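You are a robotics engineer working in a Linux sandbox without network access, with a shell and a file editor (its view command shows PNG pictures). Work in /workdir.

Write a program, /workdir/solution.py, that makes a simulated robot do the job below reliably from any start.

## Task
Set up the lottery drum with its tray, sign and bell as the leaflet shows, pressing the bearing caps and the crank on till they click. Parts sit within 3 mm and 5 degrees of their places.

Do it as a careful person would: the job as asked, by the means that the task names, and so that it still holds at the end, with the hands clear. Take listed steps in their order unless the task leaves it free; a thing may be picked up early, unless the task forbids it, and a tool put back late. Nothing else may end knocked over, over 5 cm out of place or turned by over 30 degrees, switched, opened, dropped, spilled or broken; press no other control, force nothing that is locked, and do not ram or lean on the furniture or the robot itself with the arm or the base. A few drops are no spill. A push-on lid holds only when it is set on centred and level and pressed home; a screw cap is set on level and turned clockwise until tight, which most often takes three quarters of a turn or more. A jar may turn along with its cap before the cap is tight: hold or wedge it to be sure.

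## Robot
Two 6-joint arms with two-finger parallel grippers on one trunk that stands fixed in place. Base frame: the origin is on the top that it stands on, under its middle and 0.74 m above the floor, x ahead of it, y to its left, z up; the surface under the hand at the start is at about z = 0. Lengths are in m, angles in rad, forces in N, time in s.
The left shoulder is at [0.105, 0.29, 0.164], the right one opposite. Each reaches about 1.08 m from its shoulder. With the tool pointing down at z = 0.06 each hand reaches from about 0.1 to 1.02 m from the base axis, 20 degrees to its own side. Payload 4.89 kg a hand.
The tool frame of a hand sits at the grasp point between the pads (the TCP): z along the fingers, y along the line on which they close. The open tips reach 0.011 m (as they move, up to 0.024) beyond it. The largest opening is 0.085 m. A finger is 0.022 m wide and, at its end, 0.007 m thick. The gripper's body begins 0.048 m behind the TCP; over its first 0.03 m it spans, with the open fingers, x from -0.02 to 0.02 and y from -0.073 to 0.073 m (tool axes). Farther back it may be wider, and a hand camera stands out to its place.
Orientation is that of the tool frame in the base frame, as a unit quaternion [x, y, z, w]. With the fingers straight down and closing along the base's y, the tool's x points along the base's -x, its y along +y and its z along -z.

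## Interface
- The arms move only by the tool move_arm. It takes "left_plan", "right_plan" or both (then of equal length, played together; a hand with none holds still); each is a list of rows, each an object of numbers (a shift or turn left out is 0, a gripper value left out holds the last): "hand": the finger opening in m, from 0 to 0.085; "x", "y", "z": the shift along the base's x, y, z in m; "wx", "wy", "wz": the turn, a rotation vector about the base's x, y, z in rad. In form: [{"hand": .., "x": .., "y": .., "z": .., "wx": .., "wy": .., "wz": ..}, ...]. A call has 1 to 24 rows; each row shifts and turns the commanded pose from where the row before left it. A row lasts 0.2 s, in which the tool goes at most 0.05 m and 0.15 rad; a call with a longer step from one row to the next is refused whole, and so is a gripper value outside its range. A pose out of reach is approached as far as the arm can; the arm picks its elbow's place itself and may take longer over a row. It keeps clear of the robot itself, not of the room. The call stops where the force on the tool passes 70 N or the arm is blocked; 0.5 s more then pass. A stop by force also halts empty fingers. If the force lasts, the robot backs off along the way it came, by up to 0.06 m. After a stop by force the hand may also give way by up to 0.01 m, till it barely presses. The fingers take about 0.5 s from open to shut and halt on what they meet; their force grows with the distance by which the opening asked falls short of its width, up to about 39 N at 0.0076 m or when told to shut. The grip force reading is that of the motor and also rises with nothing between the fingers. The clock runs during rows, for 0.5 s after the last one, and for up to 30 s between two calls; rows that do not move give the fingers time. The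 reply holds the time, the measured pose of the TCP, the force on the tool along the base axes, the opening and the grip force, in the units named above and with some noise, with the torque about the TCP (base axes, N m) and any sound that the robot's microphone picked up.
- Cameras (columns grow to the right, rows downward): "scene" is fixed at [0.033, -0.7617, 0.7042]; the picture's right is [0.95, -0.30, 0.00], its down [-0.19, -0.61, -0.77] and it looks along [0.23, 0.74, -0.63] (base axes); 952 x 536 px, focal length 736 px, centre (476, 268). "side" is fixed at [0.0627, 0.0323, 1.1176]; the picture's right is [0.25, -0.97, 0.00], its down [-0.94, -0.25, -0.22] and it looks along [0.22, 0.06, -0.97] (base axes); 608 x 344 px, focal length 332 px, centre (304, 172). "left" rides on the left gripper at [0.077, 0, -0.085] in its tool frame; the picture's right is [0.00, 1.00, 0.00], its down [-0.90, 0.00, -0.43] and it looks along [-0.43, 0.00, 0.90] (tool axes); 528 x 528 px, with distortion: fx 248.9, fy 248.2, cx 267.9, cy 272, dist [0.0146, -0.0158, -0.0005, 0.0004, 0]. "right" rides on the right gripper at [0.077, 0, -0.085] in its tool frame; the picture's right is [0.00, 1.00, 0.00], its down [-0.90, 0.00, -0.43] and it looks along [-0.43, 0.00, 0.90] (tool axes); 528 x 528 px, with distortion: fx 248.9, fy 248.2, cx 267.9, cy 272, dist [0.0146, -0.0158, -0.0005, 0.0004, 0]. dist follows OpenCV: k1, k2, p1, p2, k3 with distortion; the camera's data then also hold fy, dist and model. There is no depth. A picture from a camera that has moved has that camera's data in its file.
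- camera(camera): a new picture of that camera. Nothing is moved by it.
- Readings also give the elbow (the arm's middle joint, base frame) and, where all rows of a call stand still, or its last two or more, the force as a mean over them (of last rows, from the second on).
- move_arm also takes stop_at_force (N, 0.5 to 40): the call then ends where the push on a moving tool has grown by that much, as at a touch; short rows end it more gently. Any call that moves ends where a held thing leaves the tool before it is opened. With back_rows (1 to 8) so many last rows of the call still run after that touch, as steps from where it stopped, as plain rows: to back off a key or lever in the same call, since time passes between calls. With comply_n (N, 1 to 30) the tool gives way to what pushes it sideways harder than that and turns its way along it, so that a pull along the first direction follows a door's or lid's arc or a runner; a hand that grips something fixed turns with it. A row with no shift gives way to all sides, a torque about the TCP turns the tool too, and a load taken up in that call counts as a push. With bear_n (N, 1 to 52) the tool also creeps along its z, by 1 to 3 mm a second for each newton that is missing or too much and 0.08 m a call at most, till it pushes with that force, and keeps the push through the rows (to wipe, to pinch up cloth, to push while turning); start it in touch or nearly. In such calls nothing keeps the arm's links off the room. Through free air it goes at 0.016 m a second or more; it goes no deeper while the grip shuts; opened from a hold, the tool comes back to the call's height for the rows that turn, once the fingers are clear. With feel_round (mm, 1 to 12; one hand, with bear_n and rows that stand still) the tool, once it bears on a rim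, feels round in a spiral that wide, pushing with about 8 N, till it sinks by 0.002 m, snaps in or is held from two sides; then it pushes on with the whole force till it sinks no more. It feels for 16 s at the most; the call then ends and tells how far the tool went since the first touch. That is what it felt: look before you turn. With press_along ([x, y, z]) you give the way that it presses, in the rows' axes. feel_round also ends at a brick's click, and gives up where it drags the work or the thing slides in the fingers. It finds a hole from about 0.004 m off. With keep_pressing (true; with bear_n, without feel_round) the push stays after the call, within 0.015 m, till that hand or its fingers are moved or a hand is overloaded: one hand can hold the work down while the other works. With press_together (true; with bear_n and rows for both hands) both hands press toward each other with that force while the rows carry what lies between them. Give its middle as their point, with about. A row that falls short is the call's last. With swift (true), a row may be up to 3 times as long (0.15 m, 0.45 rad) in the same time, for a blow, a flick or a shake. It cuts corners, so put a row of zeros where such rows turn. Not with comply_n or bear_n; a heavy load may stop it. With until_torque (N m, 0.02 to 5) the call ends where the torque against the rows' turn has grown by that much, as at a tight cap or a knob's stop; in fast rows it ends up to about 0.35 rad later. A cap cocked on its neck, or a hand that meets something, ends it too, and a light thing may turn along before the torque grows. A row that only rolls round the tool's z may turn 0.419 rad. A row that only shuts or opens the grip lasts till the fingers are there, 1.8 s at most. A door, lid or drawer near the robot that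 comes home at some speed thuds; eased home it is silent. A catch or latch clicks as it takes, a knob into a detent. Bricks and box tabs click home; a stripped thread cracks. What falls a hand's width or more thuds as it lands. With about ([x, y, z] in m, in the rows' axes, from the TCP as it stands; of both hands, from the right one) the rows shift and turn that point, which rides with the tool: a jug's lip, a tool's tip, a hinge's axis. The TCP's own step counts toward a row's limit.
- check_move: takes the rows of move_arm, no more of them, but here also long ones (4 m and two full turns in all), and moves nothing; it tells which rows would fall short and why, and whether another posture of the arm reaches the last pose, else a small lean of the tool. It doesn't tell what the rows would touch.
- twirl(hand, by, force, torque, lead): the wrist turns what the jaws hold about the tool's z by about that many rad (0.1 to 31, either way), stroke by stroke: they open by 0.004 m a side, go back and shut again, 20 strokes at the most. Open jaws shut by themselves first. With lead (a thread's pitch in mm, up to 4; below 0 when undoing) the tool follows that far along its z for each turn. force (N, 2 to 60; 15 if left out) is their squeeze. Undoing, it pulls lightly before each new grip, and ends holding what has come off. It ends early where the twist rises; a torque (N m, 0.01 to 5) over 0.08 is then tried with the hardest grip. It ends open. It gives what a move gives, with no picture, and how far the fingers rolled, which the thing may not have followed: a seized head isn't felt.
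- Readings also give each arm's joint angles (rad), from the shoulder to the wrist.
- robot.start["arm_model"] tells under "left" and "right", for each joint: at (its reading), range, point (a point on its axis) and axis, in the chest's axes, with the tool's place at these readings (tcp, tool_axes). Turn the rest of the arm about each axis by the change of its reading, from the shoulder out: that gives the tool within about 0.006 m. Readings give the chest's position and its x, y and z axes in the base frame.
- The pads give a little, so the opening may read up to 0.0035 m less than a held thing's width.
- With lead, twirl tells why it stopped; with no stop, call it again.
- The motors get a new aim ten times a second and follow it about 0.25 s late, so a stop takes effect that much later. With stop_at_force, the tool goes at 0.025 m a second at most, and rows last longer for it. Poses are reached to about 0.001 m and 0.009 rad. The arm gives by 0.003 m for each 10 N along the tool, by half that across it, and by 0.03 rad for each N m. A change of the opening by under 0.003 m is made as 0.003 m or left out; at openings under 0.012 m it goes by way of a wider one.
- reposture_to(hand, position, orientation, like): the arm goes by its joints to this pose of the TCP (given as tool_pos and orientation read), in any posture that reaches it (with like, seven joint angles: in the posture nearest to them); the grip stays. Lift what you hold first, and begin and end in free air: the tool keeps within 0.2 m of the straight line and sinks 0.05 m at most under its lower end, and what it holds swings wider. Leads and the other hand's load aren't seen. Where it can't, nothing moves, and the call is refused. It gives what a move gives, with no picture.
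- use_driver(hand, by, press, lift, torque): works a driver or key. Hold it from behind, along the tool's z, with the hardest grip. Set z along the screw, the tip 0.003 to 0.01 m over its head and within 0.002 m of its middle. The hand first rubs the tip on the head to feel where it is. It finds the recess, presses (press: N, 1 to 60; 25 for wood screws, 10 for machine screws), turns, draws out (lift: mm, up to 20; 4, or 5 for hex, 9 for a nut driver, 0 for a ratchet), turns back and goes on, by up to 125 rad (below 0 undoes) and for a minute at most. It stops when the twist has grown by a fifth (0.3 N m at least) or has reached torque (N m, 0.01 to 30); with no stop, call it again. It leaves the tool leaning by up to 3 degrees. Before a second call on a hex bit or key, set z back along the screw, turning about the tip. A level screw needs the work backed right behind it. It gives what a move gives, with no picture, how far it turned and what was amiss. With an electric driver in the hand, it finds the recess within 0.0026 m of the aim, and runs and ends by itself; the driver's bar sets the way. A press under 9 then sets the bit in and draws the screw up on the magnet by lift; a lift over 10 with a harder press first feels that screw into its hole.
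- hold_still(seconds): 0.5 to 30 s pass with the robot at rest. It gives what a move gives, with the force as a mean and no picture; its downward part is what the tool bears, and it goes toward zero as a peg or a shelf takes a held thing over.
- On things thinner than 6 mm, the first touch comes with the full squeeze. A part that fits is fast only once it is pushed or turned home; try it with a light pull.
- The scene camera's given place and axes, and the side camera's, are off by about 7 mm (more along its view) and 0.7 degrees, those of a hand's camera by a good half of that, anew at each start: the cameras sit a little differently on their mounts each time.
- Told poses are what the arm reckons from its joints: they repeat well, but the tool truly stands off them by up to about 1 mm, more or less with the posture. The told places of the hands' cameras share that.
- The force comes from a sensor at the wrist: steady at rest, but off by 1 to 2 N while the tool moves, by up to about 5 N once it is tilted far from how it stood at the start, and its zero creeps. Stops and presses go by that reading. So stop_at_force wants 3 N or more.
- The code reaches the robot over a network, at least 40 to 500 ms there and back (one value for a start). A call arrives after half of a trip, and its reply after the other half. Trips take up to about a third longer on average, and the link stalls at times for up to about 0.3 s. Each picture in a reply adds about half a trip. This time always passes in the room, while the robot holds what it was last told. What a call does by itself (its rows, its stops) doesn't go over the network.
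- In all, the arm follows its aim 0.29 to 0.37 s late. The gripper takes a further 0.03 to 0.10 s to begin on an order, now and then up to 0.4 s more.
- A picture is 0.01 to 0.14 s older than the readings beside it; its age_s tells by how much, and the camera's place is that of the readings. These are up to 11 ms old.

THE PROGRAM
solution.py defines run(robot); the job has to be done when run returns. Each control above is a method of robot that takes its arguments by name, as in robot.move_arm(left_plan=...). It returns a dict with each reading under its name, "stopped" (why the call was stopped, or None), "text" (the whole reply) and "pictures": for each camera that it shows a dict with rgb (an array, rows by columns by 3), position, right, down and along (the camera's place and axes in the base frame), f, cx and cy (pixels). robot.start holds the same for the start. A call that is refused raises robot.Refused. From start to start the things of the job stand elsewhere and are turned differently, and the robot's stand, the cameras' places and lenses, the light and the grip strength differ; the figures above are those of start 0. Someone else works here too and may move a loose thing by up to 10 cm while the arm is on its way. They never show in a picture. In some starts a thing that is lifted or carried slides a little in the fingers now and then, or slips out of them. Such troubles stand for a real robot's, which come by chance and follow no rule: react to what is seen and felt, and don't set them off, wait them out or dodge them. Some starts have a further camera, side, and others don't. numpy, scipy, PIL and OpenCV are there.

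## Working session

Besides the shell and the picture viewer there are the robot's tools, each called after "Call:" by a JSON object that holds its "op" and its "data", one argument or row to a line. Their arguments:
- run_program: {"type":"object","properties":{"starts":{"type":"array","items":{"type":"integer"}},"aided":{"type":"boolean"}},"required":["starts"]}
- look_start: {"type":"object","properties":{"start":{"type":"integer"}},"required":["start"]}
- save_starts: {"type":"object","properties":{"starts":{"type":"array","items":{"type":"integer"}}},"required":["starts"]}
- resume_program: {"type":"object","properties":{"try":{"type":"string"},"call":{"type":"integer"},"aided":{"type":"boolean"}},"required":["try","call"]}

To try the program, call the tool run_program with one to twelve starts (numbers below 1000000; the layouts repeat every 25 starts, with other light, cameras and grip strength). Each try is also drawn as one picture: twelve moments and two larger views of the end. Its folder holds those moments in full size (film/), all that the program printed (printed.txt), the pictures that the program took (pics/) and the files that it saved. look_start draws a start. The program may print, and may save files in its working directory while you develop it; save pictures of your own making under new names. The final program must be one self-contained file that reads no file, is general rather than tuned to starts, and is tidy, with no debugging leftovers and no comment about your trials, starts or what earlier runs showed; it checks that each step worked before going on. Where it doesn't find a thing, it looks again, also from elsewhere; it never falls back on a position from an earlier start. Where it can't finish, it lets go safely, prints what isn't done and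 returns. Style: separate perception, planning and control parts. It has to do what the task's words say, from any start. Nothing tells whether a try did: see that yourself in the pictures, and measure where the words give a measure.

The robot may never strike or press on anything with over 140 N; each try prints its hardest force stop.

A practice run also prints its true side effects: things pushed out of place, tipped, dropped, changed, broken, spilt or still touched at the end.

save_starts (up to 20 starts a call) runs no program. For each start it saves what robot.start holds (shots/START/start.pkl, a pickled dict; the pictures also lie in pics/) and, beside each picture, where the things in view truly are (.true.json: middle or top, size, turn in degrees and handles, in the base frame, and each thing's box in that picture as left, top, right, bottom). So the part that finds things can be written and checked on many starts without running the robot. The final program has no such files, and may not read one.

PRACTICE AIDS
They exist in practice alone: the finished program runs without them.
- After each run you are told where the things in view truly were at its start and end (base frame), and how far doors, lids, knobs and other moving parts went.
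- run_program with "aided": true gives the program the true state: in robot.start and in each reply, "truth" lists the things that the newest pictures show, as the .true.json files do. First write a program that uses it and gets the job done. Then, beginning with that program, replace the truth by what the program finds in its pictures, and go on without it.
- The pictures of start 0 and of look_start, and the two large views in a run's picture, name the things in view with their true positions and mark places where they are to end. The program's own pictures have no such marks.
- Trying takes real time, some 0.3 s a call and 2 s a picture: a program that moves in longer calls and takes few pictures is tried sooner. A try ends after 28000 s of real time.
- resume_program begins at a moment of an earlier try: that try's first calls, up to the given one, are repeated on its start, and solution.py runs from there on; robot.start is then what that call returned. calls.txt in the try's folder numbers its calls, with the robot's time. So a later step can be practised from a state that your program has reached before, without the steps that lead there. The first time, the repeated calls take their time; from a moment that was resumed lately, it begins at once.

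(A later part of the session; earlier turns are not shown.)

```bash
cd /workdir && ls && wc -l src/*.py exp/*.py && cat build.py && cat src/a_geometry.py src/b_parts.py
```

```text
build.py
exp
pics
runs
shots
solution.py
src
src_bak1
src_bak2
src_bak3
src_bak4
src_bak5
src_bak6
src_bak7
start0
tmp
   230 src/a_geometry.py
   156 src/b_parts.py
   105 src/c_robot.py
   571 src/d_perception.py
   477 src/e_planning.py
   295 src/f_control.py
   230 src/g_lookout.py
   247 src/h_fitter.py
   193 src/i_job.py
    34 exp/dropdata.py
    21 exp/drops.py
    71 exp/e1.py
    56 exp/lib.py
     5 exp/r1.py
    11 exp/r2.py
    43 exp/r3.py
    15 exp/scan.py
   126 exp/trace.py
  2886 total
import sys,glob
files=sys.argv[1:] or sorted(glob.glob('/workdir/src/*.py'))
open('/workdir/solution.py','w').write('\n'.join(open(f).read() for f in files))
"""Sets up the lottery drum: posts, tray, drum, bearing caps, crank, sign, bell.

The file has five parts: geometry and the parts' shapes, perception, planning,
control, and the job itself.  Lengths are in metres, poses are 4x4 matrices.
"""
import contextlib
import functools
import itertools
import re
from collections import namedtuple

import cv2
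import numpy as np
from scipy.spatial import ConvexHull
from scipy.spatial.transform import Rotation

# =============================================================================
# Geometry
# =============================================================================

MM = 0.001
DEG = np.pi / 180
X, Y, Z = np.eye(3)


def first(entry):
    """What a score or cost with its subject is sorted by."""
    return entry[0]


def unit(v):
    v = np.asarray(v, float)
    return v / np.maximum(np.linalg.norm(v, axis=-1, keepdims=True), 1e-12)


def frame(rotation=None, origin=(0, 0, 0)):
    pose = np.eye(4)
    if rotation is not None:
        pose[:3, :3] = rotation
    pose[:3, 3] = origin
    return pose


def shift(x=0.0, y=0.0, z=0.0):
    return frame(None, (x, y, z))


def turn(vector, about=(0, 0, 0)):
    """The pose that turns by a rotation vector about a point."""
    rotation = cv2.Rodrigues(np.asarray(vector, float))[0]
    return frame(rotation, about - rotation @ np.asarray(about, float))


def twist(six):
    """The pose of a shift (first three numbers) and a turn (last three)."""
    return shift(*six[:3]) @ turn(six[3:])


def inverse(pose):
    return frame(pose[:3, :3].T, -pose[:3, :3].T @ pose[:3, 3])


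def place(pose, points):
    return np.asarray(points, float) @ pose[:3, :3].T + pose[:3, 3]


def rotation_between(start, end):
    """The rotation vector, in the outer axes, from one pose to another."""
    return Rotation.from_matrix(end[:3, :3] @ start[:3, :3].T).as_rotvec()


def gap(one, other):
    """Distance and angle between two poses."""
    return np.linalg.norm(one[:3, 3] - other[:3, 3]), np.linalg.norm(rotation_between(one, other))


def heading(pose):
    return np.arctan2(pose[1, 0], pose[0, 0])


def slant(pose):
    """How far a pose's z axis is from pointing straight down."""
    return np.arccos(np.clip(-pose[2, 2], -1, 1))


def wrap(angle):
    return (angle + np.pi) % (2 * np.pi) - np.pi


class Solid:
    """A convex body of one colour: its corners, face planes and edges."""

    def __init__(self, corners, colour=None):
        self.corners = np.asarray(corners, float)
        self.colour = colour
        hull = ConvexHull(self.corners)
        planes = hull.equations
        _, distinct = np.unique(np.round(planes, 5) + 0.0, axis=0, return_index=True)
        self.normals, self.offsets = planes[distinct, :3], planes[distinct, 3]
        self.triangles = self.corners[hull.simplices]
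        self.triangle_normals = planes[:, :3]
        self.edges = []
        for i, neighbours in enumerate(hull.neighbors):
            for k, j in enumerate(neighbours):
                if i < j and planes[i, :3] @ planes[j, :3] < 0.9999:
                    a, b = self.corners[np.delete(hull.simplices[i], k)]
                    self.edges.append((a, b, planes[i, :3], planes[j, :3]))

    def distance(self, points):
        """Signed distance to the nearest face plane; never more than the true distance."""
        return (points @ self.normals.T + self.offsets).max(axis=-1)

    def crossed(self, points, eye):
        """Which of the sight lines from the points to the eye pass through the body."""
        at_point = points @ self.normals.T + self.offsets + 0.15 * MM
        at_eye = self.normals @ eye + self.offsets + 0.15 * MM
        slope = at_point - at_eye
        share = at_point / np.where(np.abs(slope) < 1e-12, 1e-12, slope)
        enters = np.where(slope >= 0, share, 0.0).max(axis=1)
        leaves = np.where(slope < 0, share, 1.0).min(axis=1)
        return np.maximum(enters, 0.0) < np.minimum(leaves, 1.0)


def box(xs, ys, zs, colour=None):
    """A box from its ranges in millimetres."""
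    return Solid(np.array(list(itertools.product(xs, ys, zs)), float) * MM, colour)


def plate(outline, thickness, colour):
    """A flat piece in the x-z plane from its outline in millimetres."""
    return Solid(np.array([(x, y, z) for x, z in outline for y in (-thickness / 2, thickness / 2)]) * MM, colour)


def turned(profile, colour, axis=2, centre=(0, 0, 0), sides=24):
    """A body of revolution from (place along the axis, radius) pairs in millimetres."""
    angles = (np.arange(sides) + 0.5) * 2 * np.pi / sides
    corners = np.array([(r * np.cos(a), r * np.sin(a), h) for h, r in profile for a in angles])
    return Solid((np.roll(corners, axis + 1, axis=1) + centre) * MM, colour)


def outline(points, normal):
    """The edges of a closed line, in millimetres, drawn on or cut into a face."""
    points = np.asarray(points, float) * MM
    return [(a, b, normal, normal) for a, b in zip(points, np.roll(points, -1, axis=0))]


def rectangle(x, y, width, depth, z):
    return outline([(x + i * width / 2, y + j * depth / 2, z) for i, j in ((-1, -1), (1, -1), (1, 1), (-1, 1))], Z)


class Shape:
    """A rigid thing made of solids, with sample points on its edges and its surface."""

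    def __init__(self, solids, lines=(), spacing=2.5 * MM):
        self.solids, self.lines = solids, lines
        self.corners = np.vstack([solid.corners for solid in solids])
        self.low, self.high = self.corners.min(axis=0), self.corners.max(axis=0)
        self.centre = (self.low + self.high) / 2
        self.radius = np.linalg.norm(self.corners - self.centre, axis=1).max()
        self._sample_edges(spacing)
        self._sample_surface(spacing)
        points = np.vstack([self.corners, self.edge_points, self.skin] + [solid.corners.mean(axis=0) for solid in solids])
        self.probes = points[np.unique(np.round(points / (6 * MM)), axis=0, return_index=True)[1]]

    def _buried(self, points, owner, depth):
        others = [solid.distance(points) < -depth for solid in self.solids if solid is not owner]
        return np.any(others, axis=0) if others else np.zeros(len(points), bool)

    def _sample_edges(self, spacing):
        rows, self.edge_colours = [], []
        sources = [(solid, edge) for solid in self.solids for edge in solid.edges]
        for solid, (a, b, left, right) in sources + [(None, line) for line in self.lines]:
            length = np.linalg.norm(b - a)
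            if length < 0.4 * spacing:
                continue
            count = max(1, int(length / spacing))
            points = a + (np.arange(count)[:, None] + 0.5) / count * (b - a)
            rounded = solid is not None and left @ right > np.cos(35 * DEG)
            if solid is not None:
                points = points[~self._buried(points, solid, -0.01 * MM)]
            rows += [np.r_[point, unit(b - a), left, right, rounded] for point in points]
            self.edge_colours += [solid.colour if solid else ""] * len(points)
        rows = np.array(rows)
        self.edge_points, self.edge_ways = rows[:, 0:3], rows[:, 3:6]
        self.edge_faces, self.edge_rounded = (rows[:, 6:9], rows[:, 9:12]), rows[:, 12] > 0
        self.edge_colours = np.array(self.edge_colours)

    def _sample_surface(self, spacing):
        random = np.random.default_rng(0)
        points, normals, colours = [], [], []
        for solid in self.solids:
            a, b, c = solid.triangles.transpose(1, 0, 2)
            areas = np.linalg.norm(np.cross(b - a, c - a), axis=1) / 2
            count = int(areas.sum() / (1.6 * spacing) ** 2) + 4
            picks = np.searchsorted(np.cumsum(areas), (np.arange(count) + 0.5) / count * areas.sum())
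            found = np.einsum("nk,nkd->nd", random.dirichlet(np.ones(3), count), solid.triangles[picks])
            keep = ~self._buried(found, solid, -0.01 * MM)
            points.append(found[keep])
            normals.append(solid.triangle_normals[picks][keep])
            colours += [solid.colour] * int(keep.sum())
        self.skin, self.skin_normals, self.skin_colours = np.vstack(points), np.vstack(normals), np.array(colours)

    def distance(self, points):
        return np.min([solid.distance(points) for solid in self.solids], axis=0)

    def within(self, points, reach):
        """Which points lie within reach of the bounding box."""
        return np.all((points > self.low - reach) & (points < self.high + reach), axis=-1)

    def hides(self, points, eye):
        """Which points the shape hides from an eye; a solid that holds the eye hides nothing."""
        sights = unit(points - eye)
        aside = np.linalg.norm(np.cross(sights, self.centre - eye), axis=1)
        near, hidden = np.flatnonzero(aside < self.radius), np.zeros(len(points), bool)
        for solid in self.solids if len(near) else []:
            if solid.distance(eye) > 6 * MM:
                hidden[near] |= solid.crossed(points[near], eye)
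        return hidden


def joined(*pieces):
    """One shape out of several, each given with its pose."""
    solids = [Solid(place(pose, solid.corners), solid.colour) for shape, pose in pieces for solid in shape.solids]
    lines = [(*place(pose, line[:2]), *(line[2:] @ pose[:3, :3].T)) for shape, pose in pieces for line in shape.lines]
    return Shape(solids, lines, spacing=4 * MM)


def room_among(points, bodies):
    """How far each point is from the nearest of some things, given as shapes and poses; at most a metre."""
    return np.min([np.ones(len(points))] + [shape.distance(place(inverse(pose), points)) for shape, pose in bodies], axis=0)

# =============================================================================
# The kit: shapes in millimetres.  The base's x runs along the axle to the crank.
# =============================================================================

BASE_TOP = 22.0
POST_X, AXLE_Y, AXLE_Z = 39.0, 35.0, 117.0
POST_HEIGHT = 116.0
SIGN_AT, TRAY_AT, BELL_AT = (-88.0, 40.0), (0.0, -74.0), (-85.0, -68.0)
RACK_TOP, RACK_PITCH = 24.0, 55.0
CRANK_THROW = 46.0


def _octagon(apothem, x):
    radius = apothem / np.cos(22.5 * DEG)
    return [(x, radius * np.cos(a), radius * np.sin(a)) for a in (22.5 + 45 * np.arange(8)) * DEG]


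def _on_leaflet(corners, colour, proud=0.2):
    """A patch of print, given along and up the leaning sheet."""
    sheet = shift(-96.5 * MM, 0, 2 * MM) @ turn(30 * DEG * Y)
    return Solid(place(sheet, np.array([(x, -u, v) for u, v in corners for x in (-proud, 3.0)]) * MM), colour)


BASE = Shape(
    [box((-125, 125), (-110, 110), (0, BASE_TOP), "brown"),
     turned([(BASE_TOP, 17.5), (29.5, 16), (31, 14)], "black", centre=(*BELL_AT, 0))],
    rectangle(-POST_X, AXLE_Y, 13, 41, BASE_TOP) + rectangle(POST_X, AXLE_Y, 13, 41, BASE_TOP)
    + rectangle(*SIGN_AT, 51, 7, BASE_TOP) + rectangle(*TRAY_AT, 72, 52, BASE_TOP), spacing=4 * MM)
POST = Shape(
    [plate([(-34, 0), (34, 0), (15, 91), (-15, 91)], 12, "wood"),
     plate([(-20, -16), (20, -16), (20, 0), (-20, 0)], 12, "wood")]
    + [plate([(5.5 * s, 91), (15 * s, 91), (15 * s, 114.5), (13.5 * s, POST_HEIGHT), (7.5 * s, POST_HEIGHT),
              (5.5 * s, 113)], 12, "wood") for s in (-1, 1)])
SIGN = Shape(
    [plate([(-25, -14), (25, -14), (25, 81), (20, 86), (-20, 86), (-25, 81)], 6, "card")],
    [edge for s in (-1, 1) for edge in outline([(-22, 3 * s, 5), (22, 3 * s, 5), (22, 3 * s, 79), (-22, 3 * s, 79)], s * Y)])
RACK = Shape(
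    [box((-42.5, 42.5), (-80, 80), (0, RACK_TOP), "rack")],
    rectangle(0, -RACK_PITCH, 42, 14, RACK_TOP) + rectangle(0, 0, 42, 14, RACK_TOP) + rectangle(0, RACK_PITCH, 52, 8, RACK_TOP),
    spacing=4 * MM)
RACK_PLACES = {"post 1": shift(0, -RACK_PITCH * MM, RACK_TOP * MM), "post 2": shift(0, 0, RACK_TOP * MM),
               "sign": shift(0, RACK_PITCH * MM, RACK_TOP * MM)}
FULL_RACK = joined((RACK, np.eye(4)), *zip((POST, POST, SIGN), RACK_PLACES.values()))
TRAY = Shape(
    [Solid(np.array([(i * x, j * y, z) for x, y in ((34.8, 22), (32, 24.8)) for i in (-1, 1) for j in (-1, 1)
                     for z in (0.5, 19.6)]) * MM, "red")], rectangle(0, 0, 64.5, 44.5, 19.6))
DRUM = Shape(
    [Solid(np.array(_octagon(69.3, -27) + _octagon(69.3, 27)) * MM, "wood"),
     Solid(np.array(_octagon(63.5, -27.1) + _octagon(63.5, 27.1)) * MM, "red"),
     box((-18, 18), (-20, 20), (60, 69.5), "gold"),
     turned([(-32, 9), (32, 9)], "gold", axis=0),
     turned([(-48, 5), (64.5, 5), (66, 3.7)], "steel", axis=0)], spacing=3.5 * MM)
CAP = Shape([box((-18.5, 18.5), (-9.5, 9.5), (0, 22), "black")], spacing=2 * MM)
CRANK = Shape(
    [turned([(0, 11), (24, 11)], "black", axis=0),
     box((18, 24), (-6.5, 6.5), (-CRANK_THROW - 6, 0), "black"),
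     turned([(24, 8), (28, 11), (53, 11), (56, 9.3)], "red", axis=0, centre=(0, 0, -CRANK_THROW))], spacing=2 * MM)
BELL = Shape(
    [turned([(0, 24.5), (2, 24), (10, 20)], "gold"),
     turned([(10, 20), (34, 16.8), (39, 13.5), (42, 7)], "gold"),
     turned([(42, 5), (78, 8.3), (88, 8.3), (93, 7), (96, 4.8)], "handle")])
LEAFLET = Shape(
    [_on_leaflet([(-210, 0), (210, 0), (210, 303), (-210, 303)], "white", 0.0),
     _on_leaflet([(-198, 216), (-141, 194), (-106, 221), (-163, 243)], "brown"),
     _on_leaflet([(-146, 35), (-90, 13), (-56, 42), (-112, 50)], "brown"),
     _on_leaflet([(63, 13), (91, 13), (91, 81), (63, 81)], "brown"),
     _on_leaflet([(113, 13), (141, 13), (141, 81), (113, 81)], "brown"),
     _on_leaflet([(29, 226), (56, 214), (72, 233), (42, 243)], "red")], spacing=8 * MM)
# The table to the right of the kit, seen from the leaflet: other work lies there, and the hands keep off it.
NEXT_PLACE = Shape([box((-450, -130), (-900, -385), (0, 32)), box((-110, 100), (-900, -500), (0, 270))], spacing=40 * MM)


# A grip: the point between the pads, the line on which they close, the width there (mm), how far the
# fingertips may go beyond the point (mm, best first), and what the grip costs compared with the best one.
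Grip = namedtuple("Grip", "point axis width depths cost")
# A kind of part: its shape, the turns that leave it looking the same, the poses it can rest in, the grips
# for fitting it, and more grips for picking it up from where it has fallen.
Kind = namedtuple("Kind", "shape twins rests grips spares", defaults=[(), ()])


def _resting(shape, *turns):
    """The poses of a shape lying on z = 0, middle over the origin, after each of some turns."""
    poses = [turn(np.array(vector) * DEG) for vector in turns]
    return [shift(*-place(pose, shape.centre)[:2], -place(pose, shape.corners)[:, 2].min()) @ pose for pose in poses]


def _all_round(point, line, width, depths, count):
    """Grips from all sides on something round that runs along x or z."""
    return [Grip(point, turn(angle * line)[:3, :3] @ Y, width, depths, 0) for angle in np.arange(count) * np.pi / count]


SAME, HALF_TURN = np.eye(4), turn(np.pi * Z)
SIX_SIDES = ((0, 0, 0), (90, 0, 0), (-90, 0, 0), (0, 90, 0), (0, -90, 0), (180, 0, 0))
KINDS = {
    "base": Kind(BASE, [SAME], [SAME]),
    "leaflet": Kind(LEAFLET, [SAME], [SAME]),
    "rack": Kind(RACK, [SAME], [SAME]),
    "post": Kind(POST, [SAME, HALF_TURN], _resting(POST, *SIX_SIDES[:3]),
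                 [Grip((0, 0, 94), Y, 12, (20,), 0), Grip((0, 0, 100), X, 30, (8, 4, 1), 0.5), Grip((0, 0, 96), X, 30, (-2, -5), 1.25)],
                 [Grip((0, 0, -9), X, 40, (3, 0), 0.8), Grip((0, 0, 0), Y, 12, (8,), 0.3),
                  Grip((0, 0, 35), Y, 12, (0,), 0.3), Grip((0, 0, 108), X, 30, (3, 0), 1.2)]),
    "sign": Kind(SIGN, [SAME, HALF_TURN], _resting(SIGN, *SIX_SIDES[:5]),
                 [Grip((0, 0, 64), Y, 6, (18,), 0)],
                 [Grip((0, 0, z), X, 50, (10, 1, -1.5, -4, -6), 0.5 + abs(z - 50) / 80) for z in (45, 70, 10)]
                 + [Grip((0, 0, 36), Y, 6, (0,), 0.3), Grip((0, 0, 5), Y, 6, (10,), 0.3)]),
    "tray": Kind(TRAY, [SAME, HALF_TURN], _resting(TRAY, *SIX_SIDES),
                 [Grip((0, 0, 13), axis, width, depths, cost + extra) for axis, width, cost in ((Y, 50, 0), (X, 70, 0.4))
                  for depths, extra in (((6,), 0), ((3, 0), 0.8))]),
    "drum": Kind(DRUM, [SAME], _resting(DRUM, *[(45 * k, 0, 0) for k in range(8)]),
                 [Grip((0, 0, 0), X, 54, (-31, -38), 0)],
                 [Grip((0, 0, 0), X, 54, (-45, -52), 0.5)]
                 + [grip._replace(cost=2) for x in (-42, 48) for grip in _all_round((x, 0, 0), X, 10, (7, 1), 4)]),
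    "cap": Kind(CAP, [SAME, HALF_TURN], _resting(CAP, *SIX_SIDES),
                [Grip((0, y, 13), X, 37, (7, 3), abs(y) / 20) for y in (0, -4, 4)],
                [Grip((0, 0, 11), axis, width, (6, 2, -1), 0.3) for axis, width in ((X, 37), (Y, 19), (Z, 22))]),
    "crank": Kind(CRANK, [SAME], _resting(CRANK, (-90, 0, 0), (90, 0, 0)),
                  [Grip((41, 0, -CRANK_THROW), Z, 22, (7, 4, 2), 0)],
                  _all_round((41, 0, -CRANK_THROW), X, 22, (7, 2), 4)[:2] + _all_round((9, 0, 0), X, 22, (7, 2), 4)),
    "bell": Kind(BELL, [turn(a * Z) for a in np.arange(4) * 90 * DEG], _resting(BELL, (0, 0, 0), (101.5, 0, 0)),
                 _all_round((0, 0, 78), Z, 16, (16, 6, 0), 6), _all_round((0, 0, 56), Z, 13, (8, 2), 12)),
}


def _points(*ranges):
    return np.array(list(itertools.product(*(np.unique(np.linspace(*ends, 16)) for ends in ranges)))) * MM


# Some parts have the same outline when upside down.  These patches are plain at the right end and not at the other.
Patch = namedtuple("Patch", "points normals")
PLAIN_PATCHES = {"tray": Patch(_points((-32, 32), (-22, 22), (0.5, 0.5)), np.array([-Z])),
                 "cap": Patch(_points((-16, 16), (-7, 7), (22, 22)), np.array([Z])),
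                 "sign": Patch(_points((-21, 21), (0, 0), (-10, 1)), np.array([Y, -Y]))}


def _seat(x, y, z, quarter_turns=0):
    return shift(x * MM, y * MM, z * MM) @ turn(quarter_turns * 90 * DEG * Z)


# The leaflet's steps in order: each part's place on the base, over what length it slides in, and from which side.
Step = namedtuple("Step", "seat entry side", defaults=[Z])
STEPS = {
    "post 1": Step(_seat(-POST_X, AXLE_Y, BASE_TOP, 1), 16 * MM),
    "post 2": Step(_seat(POST_X, AXLE_Y, BASE_TOP, 1), 16 * MM),
    "tray": Step(_seat(*TRAY_AT, BASE_TOP - 5), 5 * MM),
    "drum": Step(_seat(0, AXLE_Y, AXLE_Z), 29 * MM),
    "cap 1": Step(_seat(-POST_X, AXLE_Y, 128, 1), 10 * MM),
    "cap 2": Step(_seat(POST_X, AXLE_Y, 128, 1), 10 * MM),
    "crank": Step(_seat(52, AXLE_Y, AXLE_Z), 14 * MM, X),
    "sign": Step(_seat(*SIGN_AT, BASE_TOP), 14 * MM),
    "bell": Step(_seat(*BELL_AT, BASE_TOP), 9 * MM),
}


def kind_of(name):
    return KINDS[name.split()[0]]
```

```bash
cd /workdir && cat src/c_robot.py src/f_control.py src/i_job.py
```

```text
# =============================================================================
# The robot: its joints, its links as balls and its gripper as solids
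# =============================================================================

HANDS = ("left", "right")
OTHER = {"left": "right", "right": "left"}
MIRROR = {"left": np.array([1.0, -1.0, 1.0, 1.0]), "right": np.ones(4)}
ARM_FOOT = np.array([0.06, -0.42, 0.0])
SHOULDER_HEIGHT, UPPER_ARM, FOREARM, WRIST_LINK, TOOL_LENGTH = 0.164, 0.425, 0.3922, 0.1, 0.242
UPPER_ARM_SIDE, FOREARM_SIDE, WRIST_SIDE = 0.138, 0.007, 0.134
JOINT_LOW = np.array([-2.85, -1.55, 0.25, -1.05, 0.35, -2.92])
JOINT_HIGH = np.array([2.85, 1.85, 2.78, 4.65, 2.79, 2.92])
WIDEST = 0.085
DOWN = np.diag([-1.0, 1.0, -1.0, 1.0])
CAMERA = shift(0.077, 0, -0.085) @ turn(-25.5 * DEG * Y) @ turn(90 * DEG * Z)

# Balls along the arm: from which joint to which, how many, their radius, and how far the robot keeps off them.
LINKS = ((0, 0, 1, 0.08, 0.012), (0, 1, 4, 0.066, 0.022), (1, 2, 3, 0.066, 0.022), (2, 3, 9, 0.056, 0.024),
         (3, 4, 3, 0.066, 0.042), (4, 5, 10, 0.047, 0.016), (5, 6, 4, 0.05, 0.008), (6, 7, 3, 0.05, 0.008),
         (7, 8, 3, 0.046, 0.008))
LINK_OF_BALL = np.concatenate([[index] * link[2] for index, link in enumerate(LINKS)])
BALL_RADII, BALL_MARGINS = np.array([link[3:] for link in LINKS])[LINK_OF_BALL].T


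def mirrored(hand, poses):
    return poses * MIRROR[hand] * MIRROR[hand][:, None]


def forward(hand, joints):
    """The tool's poses and the centres of the arm's balls for rows of joint angles."""
    pan, lift, bend, pitch, yaw, roll = np.atleast_2d(joints).T[:, :, None]
    ahead, aside = np.cos(pan) * X + np.sin(pan) * Y, np.cos(pan) * Y - np.sin(pan) * X

    def leaning(angle):
        return np.sin(angle) * ahead + np.cos(angle) * Z

    link = leaning(lift + bend + np.pi / 2 - pitch)
    along = np.cos(yaw) * aside + np.sin(yaw) * np.cross(aside, link)
    across = -np.cos(roll) * link - np.sin(roll) * np.cross(along, link)
    chain = np.cumsum(np.broadcast_arrays(
        ARM_FOOT, SHOULDER_HEIGHT * Z, UPPER_ARM_SIDE * aside, UPPER_ARM * leaning(lift),
        (FOREARM_SIDE - UPPER_ARM_SIDE) * aside, FOREARM * leaning(lift + bend),
        (WRIST_SIDE - FOREARM_SIDE) * aside, WRIST_LINK * link, 0.075 * along), axis=0)
    poses = np.tile(np.eye(4), (len(pan), 1, 1))
    poses[:, :3] = np.stack([across, np.cross(along, across), along, chain[7] + TOOL_LENGTH * along], axis=2)
    balls = [chain[a] + share * (chain[b] - chain[a]) for a, b, count, *_ in LINKS for share in np.linspace(0, 1, count)]
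    return mirrored(hand, poses), np.stack(balls, axis=1) * MIRROR[hand][:3]


def joints_for(hand, pose):
    """The elbow-up joint angles for a pose of the tool, or None where it is out of reach."""
    pose = mirrored(hand, pose)
    along = pose[:3, 2]
    wrist = pose[:3, 3] - TOOL_LENGTH * along - ARM_FOOT - SHOULDER_HEIGHT * Z
    reach = np.hypot(*wrist[:2])
    if reach < WRIST_SIDE + 0.02:
        return None
    pan = np.arctan2(wrist[1], wrist[0]) - np.arcsin(WRIST_SIDE / reach)
    ahead, aside = np.array([np.cos(pan), np.sin(pan), 0]), np.array([-np.sin(pan), np.cos(pan), 0])
    link = unit(np.cross(along, aside))
    out, up = (wrist - WRIST_LINK * link) @ np.c_[ahead, Z]
    cosine = (out ** 2 + up ** 2 - UPPER_ARM ** 2 - FOREARM ** 2) / (2 * UPPER_ARM * FOREARM)
    if abs(cosine) > 1:
        return None
    bend = np.arccos(cosine)
    lift = np.arctan2(out, up) - np.arctan2(FOREARM * np.sin(bend), UPPER_ARM + FOREARM * cosine)
    pitch = 1.8 + wrap(lift + bend + np.pi / 2 - np.arctan2(link @ ahead, link[2]) - 1.8)
    roll = np.arctan2(-np.cross(along, link) @ pose[:3, 0], -link @ pose[:3, 0])
    joints = np.array([pan, lift, bend, pitch, np.arccos(np.clip(along @ aside, -1, 1)), roll])
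    return joints if np.all((joints > JOINT_LOW) & (joints < JOINT_HIGH)) else None


def fingertip(opening):
    """How far the fingertips reach beyond the TCP."""
    return 57.15 * MM * np.sqrt(1 - (opening / 2 / (57.15 * MM) - 0.1045) ** 2) - 32.6 * MM


@functools.lru_cache(maxsize=None)
def _gripper(opening):
    half, tip = opening / 2, fingertip(opening * MM) / MM
    widest = 61 + 12 * opening / 85
    pieces = (([(half, tip), (half + 7, tip), (half + 13, tip - 9), (half + 13, tip - 42), (half, tip - 42)], 11.2),
              ([(half + 2, tip - 38), (half + 14, tip - 38), (half + 31, tip - 44), (half + 31, tip - 58),
                (half + 2, tip - 58)], 16),
              ([(half + 2, tip - 48), (half + 31, tip - 48), (widest, -62), (widest, -92), (12, -92), (8, -75)], 20))
    solids = [Solid(np.array([(x, side * y, z) for y, z in points for x in (-depth, depth)]) * MM)
              for points, depth in pieces for side in (-1, 1)]
    palm = [(i * x, j * y, z) for x, y, z in ((15, 26, -48), (21, 42, -72), (26, 42, -100)) for i in (-1, 1) for j in (-1, 1)]
    solids += [Solid(np.array(palm) * MM), turned([(-170, 40), (-98, 40)], None, sides=12),
               box((-53, -28), (-18, 18), (-121, -83)), box((35, 99), (-18, 18), (-122, -86))]
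    return Shape(solids, spacing=8 * MM)


def gripper(opening):
    return _gripper(int(round(opening / MM)))


MAST = Shape(
    [turned([(0, 52), (52, 52)], None, sides=12), turned([(52, 25), (90, 25)], None, sides=12),
     box((-118, 77), (-42, 42), (86, 107)),
     Solid(place(shift(0.01, 0, 0.1) @ turn(-16 * DEG * Y), turned([(0, 23), (1000, 23)], None, sides=12).corners))],
    spacing=20 * MM)
ARM_FEET = Shape([turned([(0, 76), (230, 76)], None, centre=ARM_FOOT * MIRROR[hand][:3] / MM, sides=12) for hand in HANDS],
                 spacing=20 * MM)

# =============================================================================
# Control
# =============================================================================

ROW_KEYS = ("x", "y", "z", "wx", "wy", "wz")
MOST_ROWS, LONGEST_ROW, WIDEST_TURN = 24, 0.045, 0.14
GIVE = 0.15 * MM  # for each newton across the tool; along it the arm gives twice as much


class Trouble(Exception):
    """A step has not gone as it should."""


class Arms:
    """Moves the arms and keeps their readings and the poses that they were last told."""

    def __init__(self, robot):
        self.robot = robot
        self.reading = robot.start
        self.aim = {hand: self.pose(hand) for hand in HANDS}
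        self.clicks = 0

    def pose(self, hand):
        rotation = Rotation.from_quat(self.reading[hand + "_orientation"]).as_matrix()
        return frame(rotation, self.reading[hand + "_tool_pos"])

    def joints(self, hand):
        exact = joints_for(hand, self.pose(hand))
        told = np.delete(self.reading[hand + "_joint angles"], 2)
        return exact if exact is not None and np.abs(exact - told).max() < 0.05 else told

    def force(self, hand):
        return np.array(self.reading[hand + "_wrist_force"])

    def opening(self, hand):
        return float(np.clip(self.reading[hand + "_width"], 0, WIDEST))

    def picture(self, hand):
        return self.robot.camera(camera=hand)["pictures"][hand]

    def _rows(self, hand, poses):
        steps = [np.r_[b[:3, 3] - a[:3, 3], rotation_between(a, b)] for a, b in zip([self.aim[hand]] + poses, poses)]
        return [dict(zip(ROW_KEYS, map(float, step))) for step in steps]

    def short_of(self, hand, poses):
        """The first pose on a way that the robot says it would not get to, or None."""
        picked = [poses[k] for k in np.unique(np.linspace(0, len(poses) - 1, MOST_ROWS).astype(int))]
        try:
            answer = self.robot.check_move(**{hand + "_plan": self._rows(hand, picked)})
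        except self.robot.Refused:
            return None
        row = re.search(r"row (\d+)", answer.get(hand + " hand would fall short", ""))
        return picked[int(row.group(1)) - 1] if row else None

    def play(self, plans, opening=None, **options):
        """Takes each hand through its list of poses, a row for each.  Tells why it stopped early, if it did."""
        rows = {hand: self._rows(hand, poses) for hand, poses in plans.items()}
        for hand in rows:
            if opening is not None:
                rows[hand][0]["hand"] = float(opening)
        for start in range(0, max(map(len, rows.values())), MOST_ROWS):
            call = {hand + "_plan": rows[hand][start:start + MOST_ROWS] for hand in rows}
            self.reading = self.robot.move_arm(**call, **options)
            self.clicks += bool(re.search("snap|click", str(self.reading.get("heard"))))
            if self.reading["stopped"]:
                self.aim.update({hand: self.pose(hand) for hand in plans})
                if "left the tool" in self.reading["stopped"]:
                    raise Trouble("the hand lost its hold")
                return self.reading["stopped"]
        self.aim.update({hand: poses[-1] for hand, poses in plans.items()})
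        return None

    def follow(self, hand, poses, rooms, opening=None):
        """Goes along a planned way, the slower the less room there is."""
        picked, last = [], self.aim[hand]
        for index, pose in enumerate(poses):
            if index + 1 < len(poses):
                distance, angle = gap(last, poses[index + 1])
                share = np.clip(rooms[max(0, index - 2):index + 5].min() / FAR, 0.3, 1.0)
                if distance < share * LONGEST_ROW and angle < share * WIDEST_TURN:
                    continue
            picked += rows_to(last, pose, LONGEST_ROW)
            last = pose
        self._arrive(hand, self.play({hand: picked}, opening))

    def straight(self, hand, target, step=0.02, opening=None):
        """Goes straight to a pose through free air."""
        self._arrive(hand, self.play({hand: rows_to(self.aim[hand], target, step)}, opening))

    def _arrive(self, hand, stopped):
        distance, angle = gap(self.aim[hand], self.pose(hand))
        if distance > 1.5 * MM or angle > 0.7 * DEG:
            self.aim[hand] = self.pose(hand)
        if stopped or distance > 6 * MM or angle > 3 * DEG:
            raise Trouble(f"the {hand} hand did not get there ({stopped or 'it fell short'})")

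    def feel(self, hand, target, force, step=0.004):
        """Goes straight toward a pose until it is pushed back with a force.  Tells whether it was."""
        return bool(self.play({hand: rows_to(self.aim[hand], target, step)}, stop_at_force=force))

    def set_fingers(self, hand, opening):
        self.play({hand: [self.aim[hand]] * 2}, opening)

    def rest(self, hand):
        self.play({hand: [self.aim[hand]] * 2})

    def settle(self, hand, target, point=(0, 0, 0)):
        """Nudges the hand until a point that it carries reads where a pose of the tool would have it."""
        for _ in range(3):
            pose = self.pose(hand)
            if np.linalg.norm(place(target, point) - place(pose, point)) < 0.3 * MM and gap(target, pose)[1] < 0.3 * DEG:
                return
            if self.play({hand: [target @ inverse(pose) @ self.aim[hand]] * 2}):
                raise Trouble(f"the {hand} hand was stopped")

    def nudge(self, ways, rows=1):
        """Shifts hands from wherever the robot is holding them, also against a push."""
        self.play({hand: [shift(*way * (row + 1) / rows) @ self.aim[hand] for row in range(rows)] for hand, way in ways.items()})
        self.aim.update({hand: self.pose(hand) for hand in ways})

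    def bear(self, hand, way, force):
        """Pushes along a way with a force."""
        self.play({hand: [self.aim[hand]] * 5}, bear_n=float(force), press_along=list(map(float, way)))
        self.aim[hand] = self.pose(hand)

    def creep(self, hand, step, zero, stand):
        """Shifts a hand by a step and gives way to what pushes it sideways, while the other hand keeps to its stand."""
        way, push = unit(step), self.force(hand) - zero
        lag = stand[:3, 3] - self.pose(OTHER[hand])[:3, 3]
        self.nudge({hand: step + GIVE * (push - way * (push @ way)), OTHER[hand]: way * (lag @ way)})

    def unload(self, zeros):
        """Lets hands give way until their forces read about as they did in free air."""
        for _ in range(4):
            pushes = {hand: self.force(hand) - zero for hand, zero in zeros.items()}
            if max(map(np.linalg.norm, pushes.values())) < 3:
                return
            alongs = {hand: self.pose(hand)[:3, 2] for hand in zeros}
            self.nudge({hand: GIVE * (push + alongs[hand] * (push @ alongs[hand])) for hand, push in pushes.items()}, 2)


def rows_to(start, end, step):
    distance, angle = gap(start, end)
    count = max(1, int(np.ceil(max(distance / step, angle / min(WIDEST_TURN, 5 * step)))))
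    way, spin = end[:3, 3] - start[:3, 3], rotation_between(start, end)
    return [shift(*way * share) @ turn(spin * share, start[:3, 3]) @ start for share in np.arange(1, count + 1) / count]


# A held part: its pose in the tool's frame now and when it was gripped, and where it is meant to go.
Load = namedtuple("Load", "shape pose gripped name grasp target")
CRUISE = 0.21  # hands and loads travel above all parts


class Pilot:
    """Takes the hands and their loads from place to place on planned ways, and takes their pictures."""

    def __init__(self, arms, scene):
        self.arms, self.scene = arms, scene
        self.loads = dict.fromkeys(HANDS)
        self.mounts = {hand: np.eye(4) for hand in HANDS}
        self.shunned = {hand: [] for hand in HANDS}  # postures that the robot has refused
        self.mishaps = {hand: [] for hand in HANDS}  # poses of the tool at which work has gone wrong
        # The shoulders swing no farther over the table until it is known where the tall things stand.
        self.least_pans = {hand: min(arms.joints(hand)[0], 0) - 0.03 for hand in HANDS}
        self.leeway = 0.0

    def obstacles(self, *left_out):
        leaflet = self.scene.poses.get("leaflet")
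        fixed = [] if leaflet is None else [(NEXT_PLACE, leaflet @ shift(y=-self.leeway))]
        return self.scene.bodies(*left_out) + fixed + [(MAST, SAME)]

    def space(self, hand, *left_out, alone=False, beside=None):
        """A hand's space without some things, with the other arm as it stands, in another posture, or away."""
        arms, other = self.arms, OTHER[hand]
        posture = arms.joints(other) if beside is None else beside
        arm = (None, WIDEST, None) if alone else (posture, arms.opening(other), self.loads[other])
        low, high = free_pans(hand, arms.joints(hand)[0], self.obstacles())
        pans = max(low, self.least_pans.get(hand, low)), high
        return Space(hand, self.scene.walls, self.obstacles(*left_out), *arm, pans, self.shunned[hand], self.mishaps[hand])

    def spaces(self, *left_out):
        return {hand: self.space(hand, *left_out, alone=True) for hand in HANDS}

    def view(self, hand, picture=None):
        bodies = [(MAST, SAME)] + [(gripper(self.arms.opening(h)), self.arms.pose(h)) for h in HANDS] + self.carried(hand)
        balls = np.vstack([forward(h, self.arms.joints(h))[1][0] for h in HANDS]), np.tile(BALL_RADII, 2)
        return View(picture or self.arms.picture(hand), self.arms.pose(hand), self.mounts[hand], bodies, balls)

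    def carried(self, *left_out):
        return [(load.shape, self.arms.pose(hand) @ load.pose) for hand, load in self.loads.items() if load and hand not in left_out]

    def cruise(self, hand):
        """The height of the tool at which what hangs under it passes over everything."""
        load = self.loads[hand]
        if "leaflet" not in self.scene.poses:
            return 0.42
        return CRUISE + (place(load.pose, load.shape.corners)[:, 2].max() if load else 0.02)

    def route(self, hand, joints, opening, beside=None):
        space = self.space(hand, beside=beside)
        return plan_route(space, self.arms.joints(hand), joints, opening, self.loads[hand], self.cruise(hand))

    def go_over(self, hand, goal, opening=None):
        """Takes a hand to a pose or to joint angles; where these are low, only as far as the top of the way down."""
        joints = goal if np.ndim(goal) == 1 else joints_for(hand, goal)
        width = max(self.arms.opening(hand), opening or 0)
        if opening is not None and self.space(hand).clearance(self.arms.joints(hand), width) > TRAVEL_MARGIN:
            width = opening
        for _ in range(4 if joints is not None else 0):
            route = self.route(hand, joints, width)
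            if route is None:
                break
            poses, rooms = route
            barred = self.arms.short_of(hand, poses)
            if barred is None:
                aside = np.linalg.norm(poses[:, :2, 3] - poses[-1, :2, 3], axis=1) > 0.1 * MM
                sinking = np.append(np.diff(poses[:, 2, 3]) < 0, True) & ~aside & (poses[:, 2, 3] < self.cruise(hand) + 5 * MM)
                top = min(np.flatnonzero(~sinking).max(initial=-1) + 2, len(poses))
                roomy = np.argmax(rooms[:top] > 8 * MM) if width > self.arms.opening(hand) + MM else 0
                if roomy:
                    self.arms.follow(hand, poses[:roomy + 1], rooms[:roomy + 1])
                return self.arms.follow(hand, poses[roomy:top], rooms[roomy:top], opening)
            self.shun(hand, barred)
        raise Trouble(f"there is no free way for the {hand} hand")

    def come_down(self, hand, goal):
        """Lowers a hand to a pose under it, ready to stop at a touch."""
        if gap(self.arms.aim[hand], goal)[0] < MM:
            return
        start = self.arms.aim[hand]
        if self.space(hand).room_along(between(start, goal), self.arms.opening(hand), self.loads[hand]) < -MM:
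            raise Trouble(f"the way down is not free for the {hand} hand")
        if self.arms.feel(hand, goal, 8, 0.005):
            self.arms.straight(hand, start, 0.01)
            raise Trouble(f"the {hand} hand was stopped on its way down")

    def go(self, hand, goal, opening=None):
        self.go_over(hand, goal, opening)
        if np.ndim(goal) == 2:
            self.come_down(hand, goal)

    def shun(self, hand, pose):
        joints = joints_for(hand, pose)
        if joints is not None:
            self.shunned[hand].append(joints)

    def park(self, hand, work=()):
        """Takes an arm to where it leaves the other one room, also for going to some postures.  Tells whether it did."""
        arms, other, now = self.arms, OTHER[hand], self.arms.joints(hand)
        options, work = parks(self.space(hand)), np.vstack([arms.joints(other), *work])
        options = sorted(options, key=lambda option: np.abs(option - now) @ JOINT_LEVERS + max(option[0] - 0.45, 0))
        options = [now] * bool(arms.pose(hand)[2, 3] > 0.4) + options
        for postures in [np.vstack([work, sweep(work[0], work[-1])])] + [work] * 3:
            posture, room = plan_park(other, options, postures, WIDEST)
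            if room < (-0.01 if postures is work else TRAVEL_MARGIN):
                continue
            options = [option for option in options if option is not posture]
            if self.route(other, work[-1], 0.0, posture) is not None:
                with contextlib.suppress(Trouble):
                    if posture is not now:
                        self.go(hand, posture)
                    return True
        return False

    def make_way(self, hand, *tools):
        """Parks the other arm so that this hand can get to some poses; this one goes first if it is in the way."""
        other, work = OTHER[hand], work_of(hand, *tools)
        if not self.park(other, work) and len(work):
            wanted, _ = plan_park(hand, parks(self.space(other, alone=True)), work, WIDEST)
            self.park(hand, [] if wanted is None else [wanted])
            self.park(other, work)

    @contextlib.contextmanager
    def working_at(self, hand, tool):
        """Makes way for work at a pose, and keeps the pose in mind if the work goes wrong."""
        try:
            yield self.make_way(hand, tool)
        except Trouble:
            self.mishaps[hand].append(tool)
            raise

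    def go_to_best(self, hands, poses, costs, opening=None, margin=0.6 * TRAVEL_MARGIN):
        """Takes one of some hands to the best of some poses that it can get to.  Gives that hand and pose."""
        options = [(cost + 0.3 * (self.arms.pose(hand)[2, 3] > 0.4), hand, pose) for hand in hands
                   for cost, pose in rank_poses(self.space(hand, alone=True), poses, costs, self.arms.joints(hand),
                                                max(self.arms.opening(hand), opening or 0), self.loads[hand], margin)]
        for _, hand, pose in sorted(options, key=first)[:4]:
            try:
                self.make_way(hand, pose)
                self.go(hand, pose, opening)
                return hand, pose
            except Trouble:
                continue
        raise Trouble("no hand can get there")

# =============================================================================
# The job
# =============================================================================

ATTEMPTS = 8
CRANK_ROLLS = np.array([90, -90, 70, -70, 110, -110]) * DEG


class Job:
    """Goes through the leaflet's steps in order, and tries a step anew when it has gone wrong."""

    def __init__(self, robot):
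        self.arms, self.scene = Arms(robot), Scene()
        self.pilot = Pilot(self.arms, self.scene)
        self.lookout = Lookout(self.pilot)
        self.fitter = Fitter(self.lookout)
        self.clicked = set()

    def seated(self, name):
        return self.scene.holders.get(name) in ("base", "drum") and name not in self.scene.doubtful

    def done(self, name):
        return self.seated(name) and (name in self.clicked or not name.startswith("cap"))

    def holder(self, name):
        return next((hand for hand, load in self.pilot.loads.items() if load and load.name == name), None)

    def bodies(self, name):
        return self.pilot.obstacles(name) + [(ARM_FEET, SAME)]

    def stops(self, name):
        area = self.lookout.kit_area()._replace(reach=(0.2, 0.36))
        return free_stops(kind_of(name), grid_of(area, 0.02).reshape(-1, 3), self.bodies(name))

    def pick(self, name, carry):
        with self.pilot.working_at(carry.hand, self.scene.poses[name] @ carry.grasp.tool):
            self.fitter.pick(name, carry)

    def put(self, skill, hand, target):
        with self.pilot.working_at(hand, target @ inverse(self.pilot.loads[hand].pose)):
            skill(hand, target)

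    def put_aside(self, hand):
        load = self.pilot.loads[hand]
        for stops in self.stops(load.name):
            stop = plan_put(self.pilot.space(hand, alone=True), load, stops)
            if stop is not None:
                return self.put(self.fitter.set_down, hand, stop)
        raise Trouble(f"there is no place to set the {load.name} down")

    def lay_ready(self, name, targets, leads_on):
        """Gives a carry of a part to one of the targets.  Where there is none, the part is first moved elsewhere."""
        scene, kind = self.scene, kind_of(name)
        for _ in range(5):
            spaces, pose = self.pilot.spaces(name), scene.poses[name]
            if carry := plan_carry(spaces, kind.shape, grasps_of(kind.grips), pose, targets, leads_on):
                return carry
            if relay := plan_relay(spaces, kind, pose, targets, self.stops(name), leads_on):
                self.pick(name, relay)
                self.put(self.fitter.set_down, relay.hand, relay.target)
            elif not scene.holders[name] and (drag := plan_drag(spaces, kind.shape, pose, self.bodies(name))):
                with self.pilot.working_at(drag.hand, drag.tool):
                    self.fitter.drag(name, drag)
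            else:
                break
            self.lookout.clear_doubts()
        scene.doubtful.add(name)
        self.pilot.leeway += 0.03
        raise Trouble("no hand can take it to its place")

    def fetch(self, name, targets, leads_on):
        """Gets a part into a hand that can take it to one of the targets.  Gives that hand and target."""
        for _ in range(3):
            if not self.holder(name):
                self.pick(name, self.lay_ready(name, targets, leads_on))
            hand = self.holder(name)
            target = plan_put(self.pilot.space(hand, alone=True), self.pilot.loads[hand], targets, leads_on)
            if target is not None:
                return hand, target
            self.put_aside(hand)
        raise Trouble("it does not lie right in the hand")

    def fit_part(self, name):
        clicks = self.arms.clicks
        if not self.seated(name):
            targets = [self.scene.seat(name) @ twin for twin in kind_of(name).twins]
            hand, target = self.fetch(name, targets, anyhow)
            self.put(self.fitter.seat, hand, target)
            if not name.startswith("cap"):
                self.lookout.confirm(name, [self.pilot.view(hand)])
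        if name.startswith("cap"):
            if self.arms.clicks == clicks:
                self.fitter.press_cap(name)
            self.clicked.add(name)

    def fit_crank(self):
        """The crank goes on with its arm about level, so the drum is first turned to match."""
        scene = self.scene

        def targets(rolls):
            return [scene.seat("crank") @ turn(roll * X) for roll in rolls]

        def backing(hand, target, tool):
            base, spaces = scene.poses["base"], self.pilot.spaces("crank")
            return plan_backing(spaces[hand], backings(spaces[OTHER[hand]], base), base, target, tool)

        def backed(*way):
            return backing(*way) is not None

        rolls = CRANK_ROLLS
        if not self.holder("crank"):
            carry = self.lay_ready("crank", targets(rolls), backed)
            self.fitter.turn_drum(rotation_between(SAME, inverse(scene.seat("crank")) @ carry.target)[0], 20 * DEG, 7 * DEG)
        if np.abs(rolls - scene.roll_of("drum")).min() < 10 * DEG:
            rolls = [scene.roll_of("drum")]
        hand, target = self.fetch("crank", targets(rolls), backed)
        stand = backing(hand, target, target @ inverse(self.pilot.loads[hand].pose))
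        with self.pilot.working_at(OTHER[hand], stand):
            self.fitter.press_crank(hand, target, stand)
        swing = -0.5 * scene.roll_of("crank")  # the crank's weight turns the drum part of the way back
        scene.move("drum", scene.poses["drum"] @ turn(swing * X))

    def level_drum(self):
        """Turns the drum until its hatch is on top, as the leaflet shows it, and sees that the crank is on."""
        self.fitter.turn_drum(0.0, 50 * DEG, 2.5 * DEG)
        self.lookout.confirm("crank", [self.pilot.view(hand) for hand in HANDS])

    def inspect(self):
        """Looks whether the loose parts still sit in their places."""
        views = self.lookout.views_of("base", 2)
        self.lookout.measure("base", views)
        for name in ("tray", "sign", "bell"):
            if self.seated(name):
                self.lookout.confirm(name, views)
        self.fitter.turn_drum(0.0, 20 * DEG, 3.5 * DEG)

    def persist(self, title, action):
        """Tries an action until it works.  A part that will not go to its place is set down and gripped anew."""
        for attempt in range(ATTEMPTS):
            try:
                self.fitter.note_drops()
                self.lookout.clear_doubts()
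                if attempt % 3 == 2 and self.holder(title):
                    self.put_aside(self.holder(title))
                return action()
            except Trouble as trouble:
                print(f"{title}: {trouble}.")
        if not self.done(title):
            raise Trouble(f"gave up on the {title}")

    def do_step(self, name):
        source = "rack" if name in RACK_PLACES else name
        if source not in self.scene.poses and not self.holder(name):
            self.lookout.find(source)
        if name != "crank":
            self.fit_part(name)
        elif not self.seated(name):
            self.fit_crank()
        if name == "crank":
            self.level_drum()

    def assemble(self):
        self.lookout.survey()
        for _ in range(3):
            for name in STEPS:
                if not self.done(name):
                    self.persist(name, functools.partial(self.do_step, name))
            self.persist("last look", self.inspect)
            if all(map(self.done, STEPS)):
                return

    def withdraw(self):
        """Sets down what is still held and takes both hands clear."""
        self.fitter.note_drops()
        for hand in HANDS:
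            with contextlib.suppress(Trouble):
                if self.pilot.loads[hand]:
                    self.put_aside(hand)
        for hand in 2 * sorted(HANDS, key=lambda hand: self.arms.pose(hand)[2, 3]):
            with contextlib.suppress(Trouble):
                self.pilot.park(hand)


def run(robot):
    job = Job(robot)
    try:
        job.assemble()
    except Trouble as trouble:
        print(f"Stopped: {trouble}.")
    job.withdraw()
    missing = [name for name in STEPS if not job.done(name)]
    print(f"Not done: {', '.join(missing)}." if missing else "The lottery drum is set up.")
```

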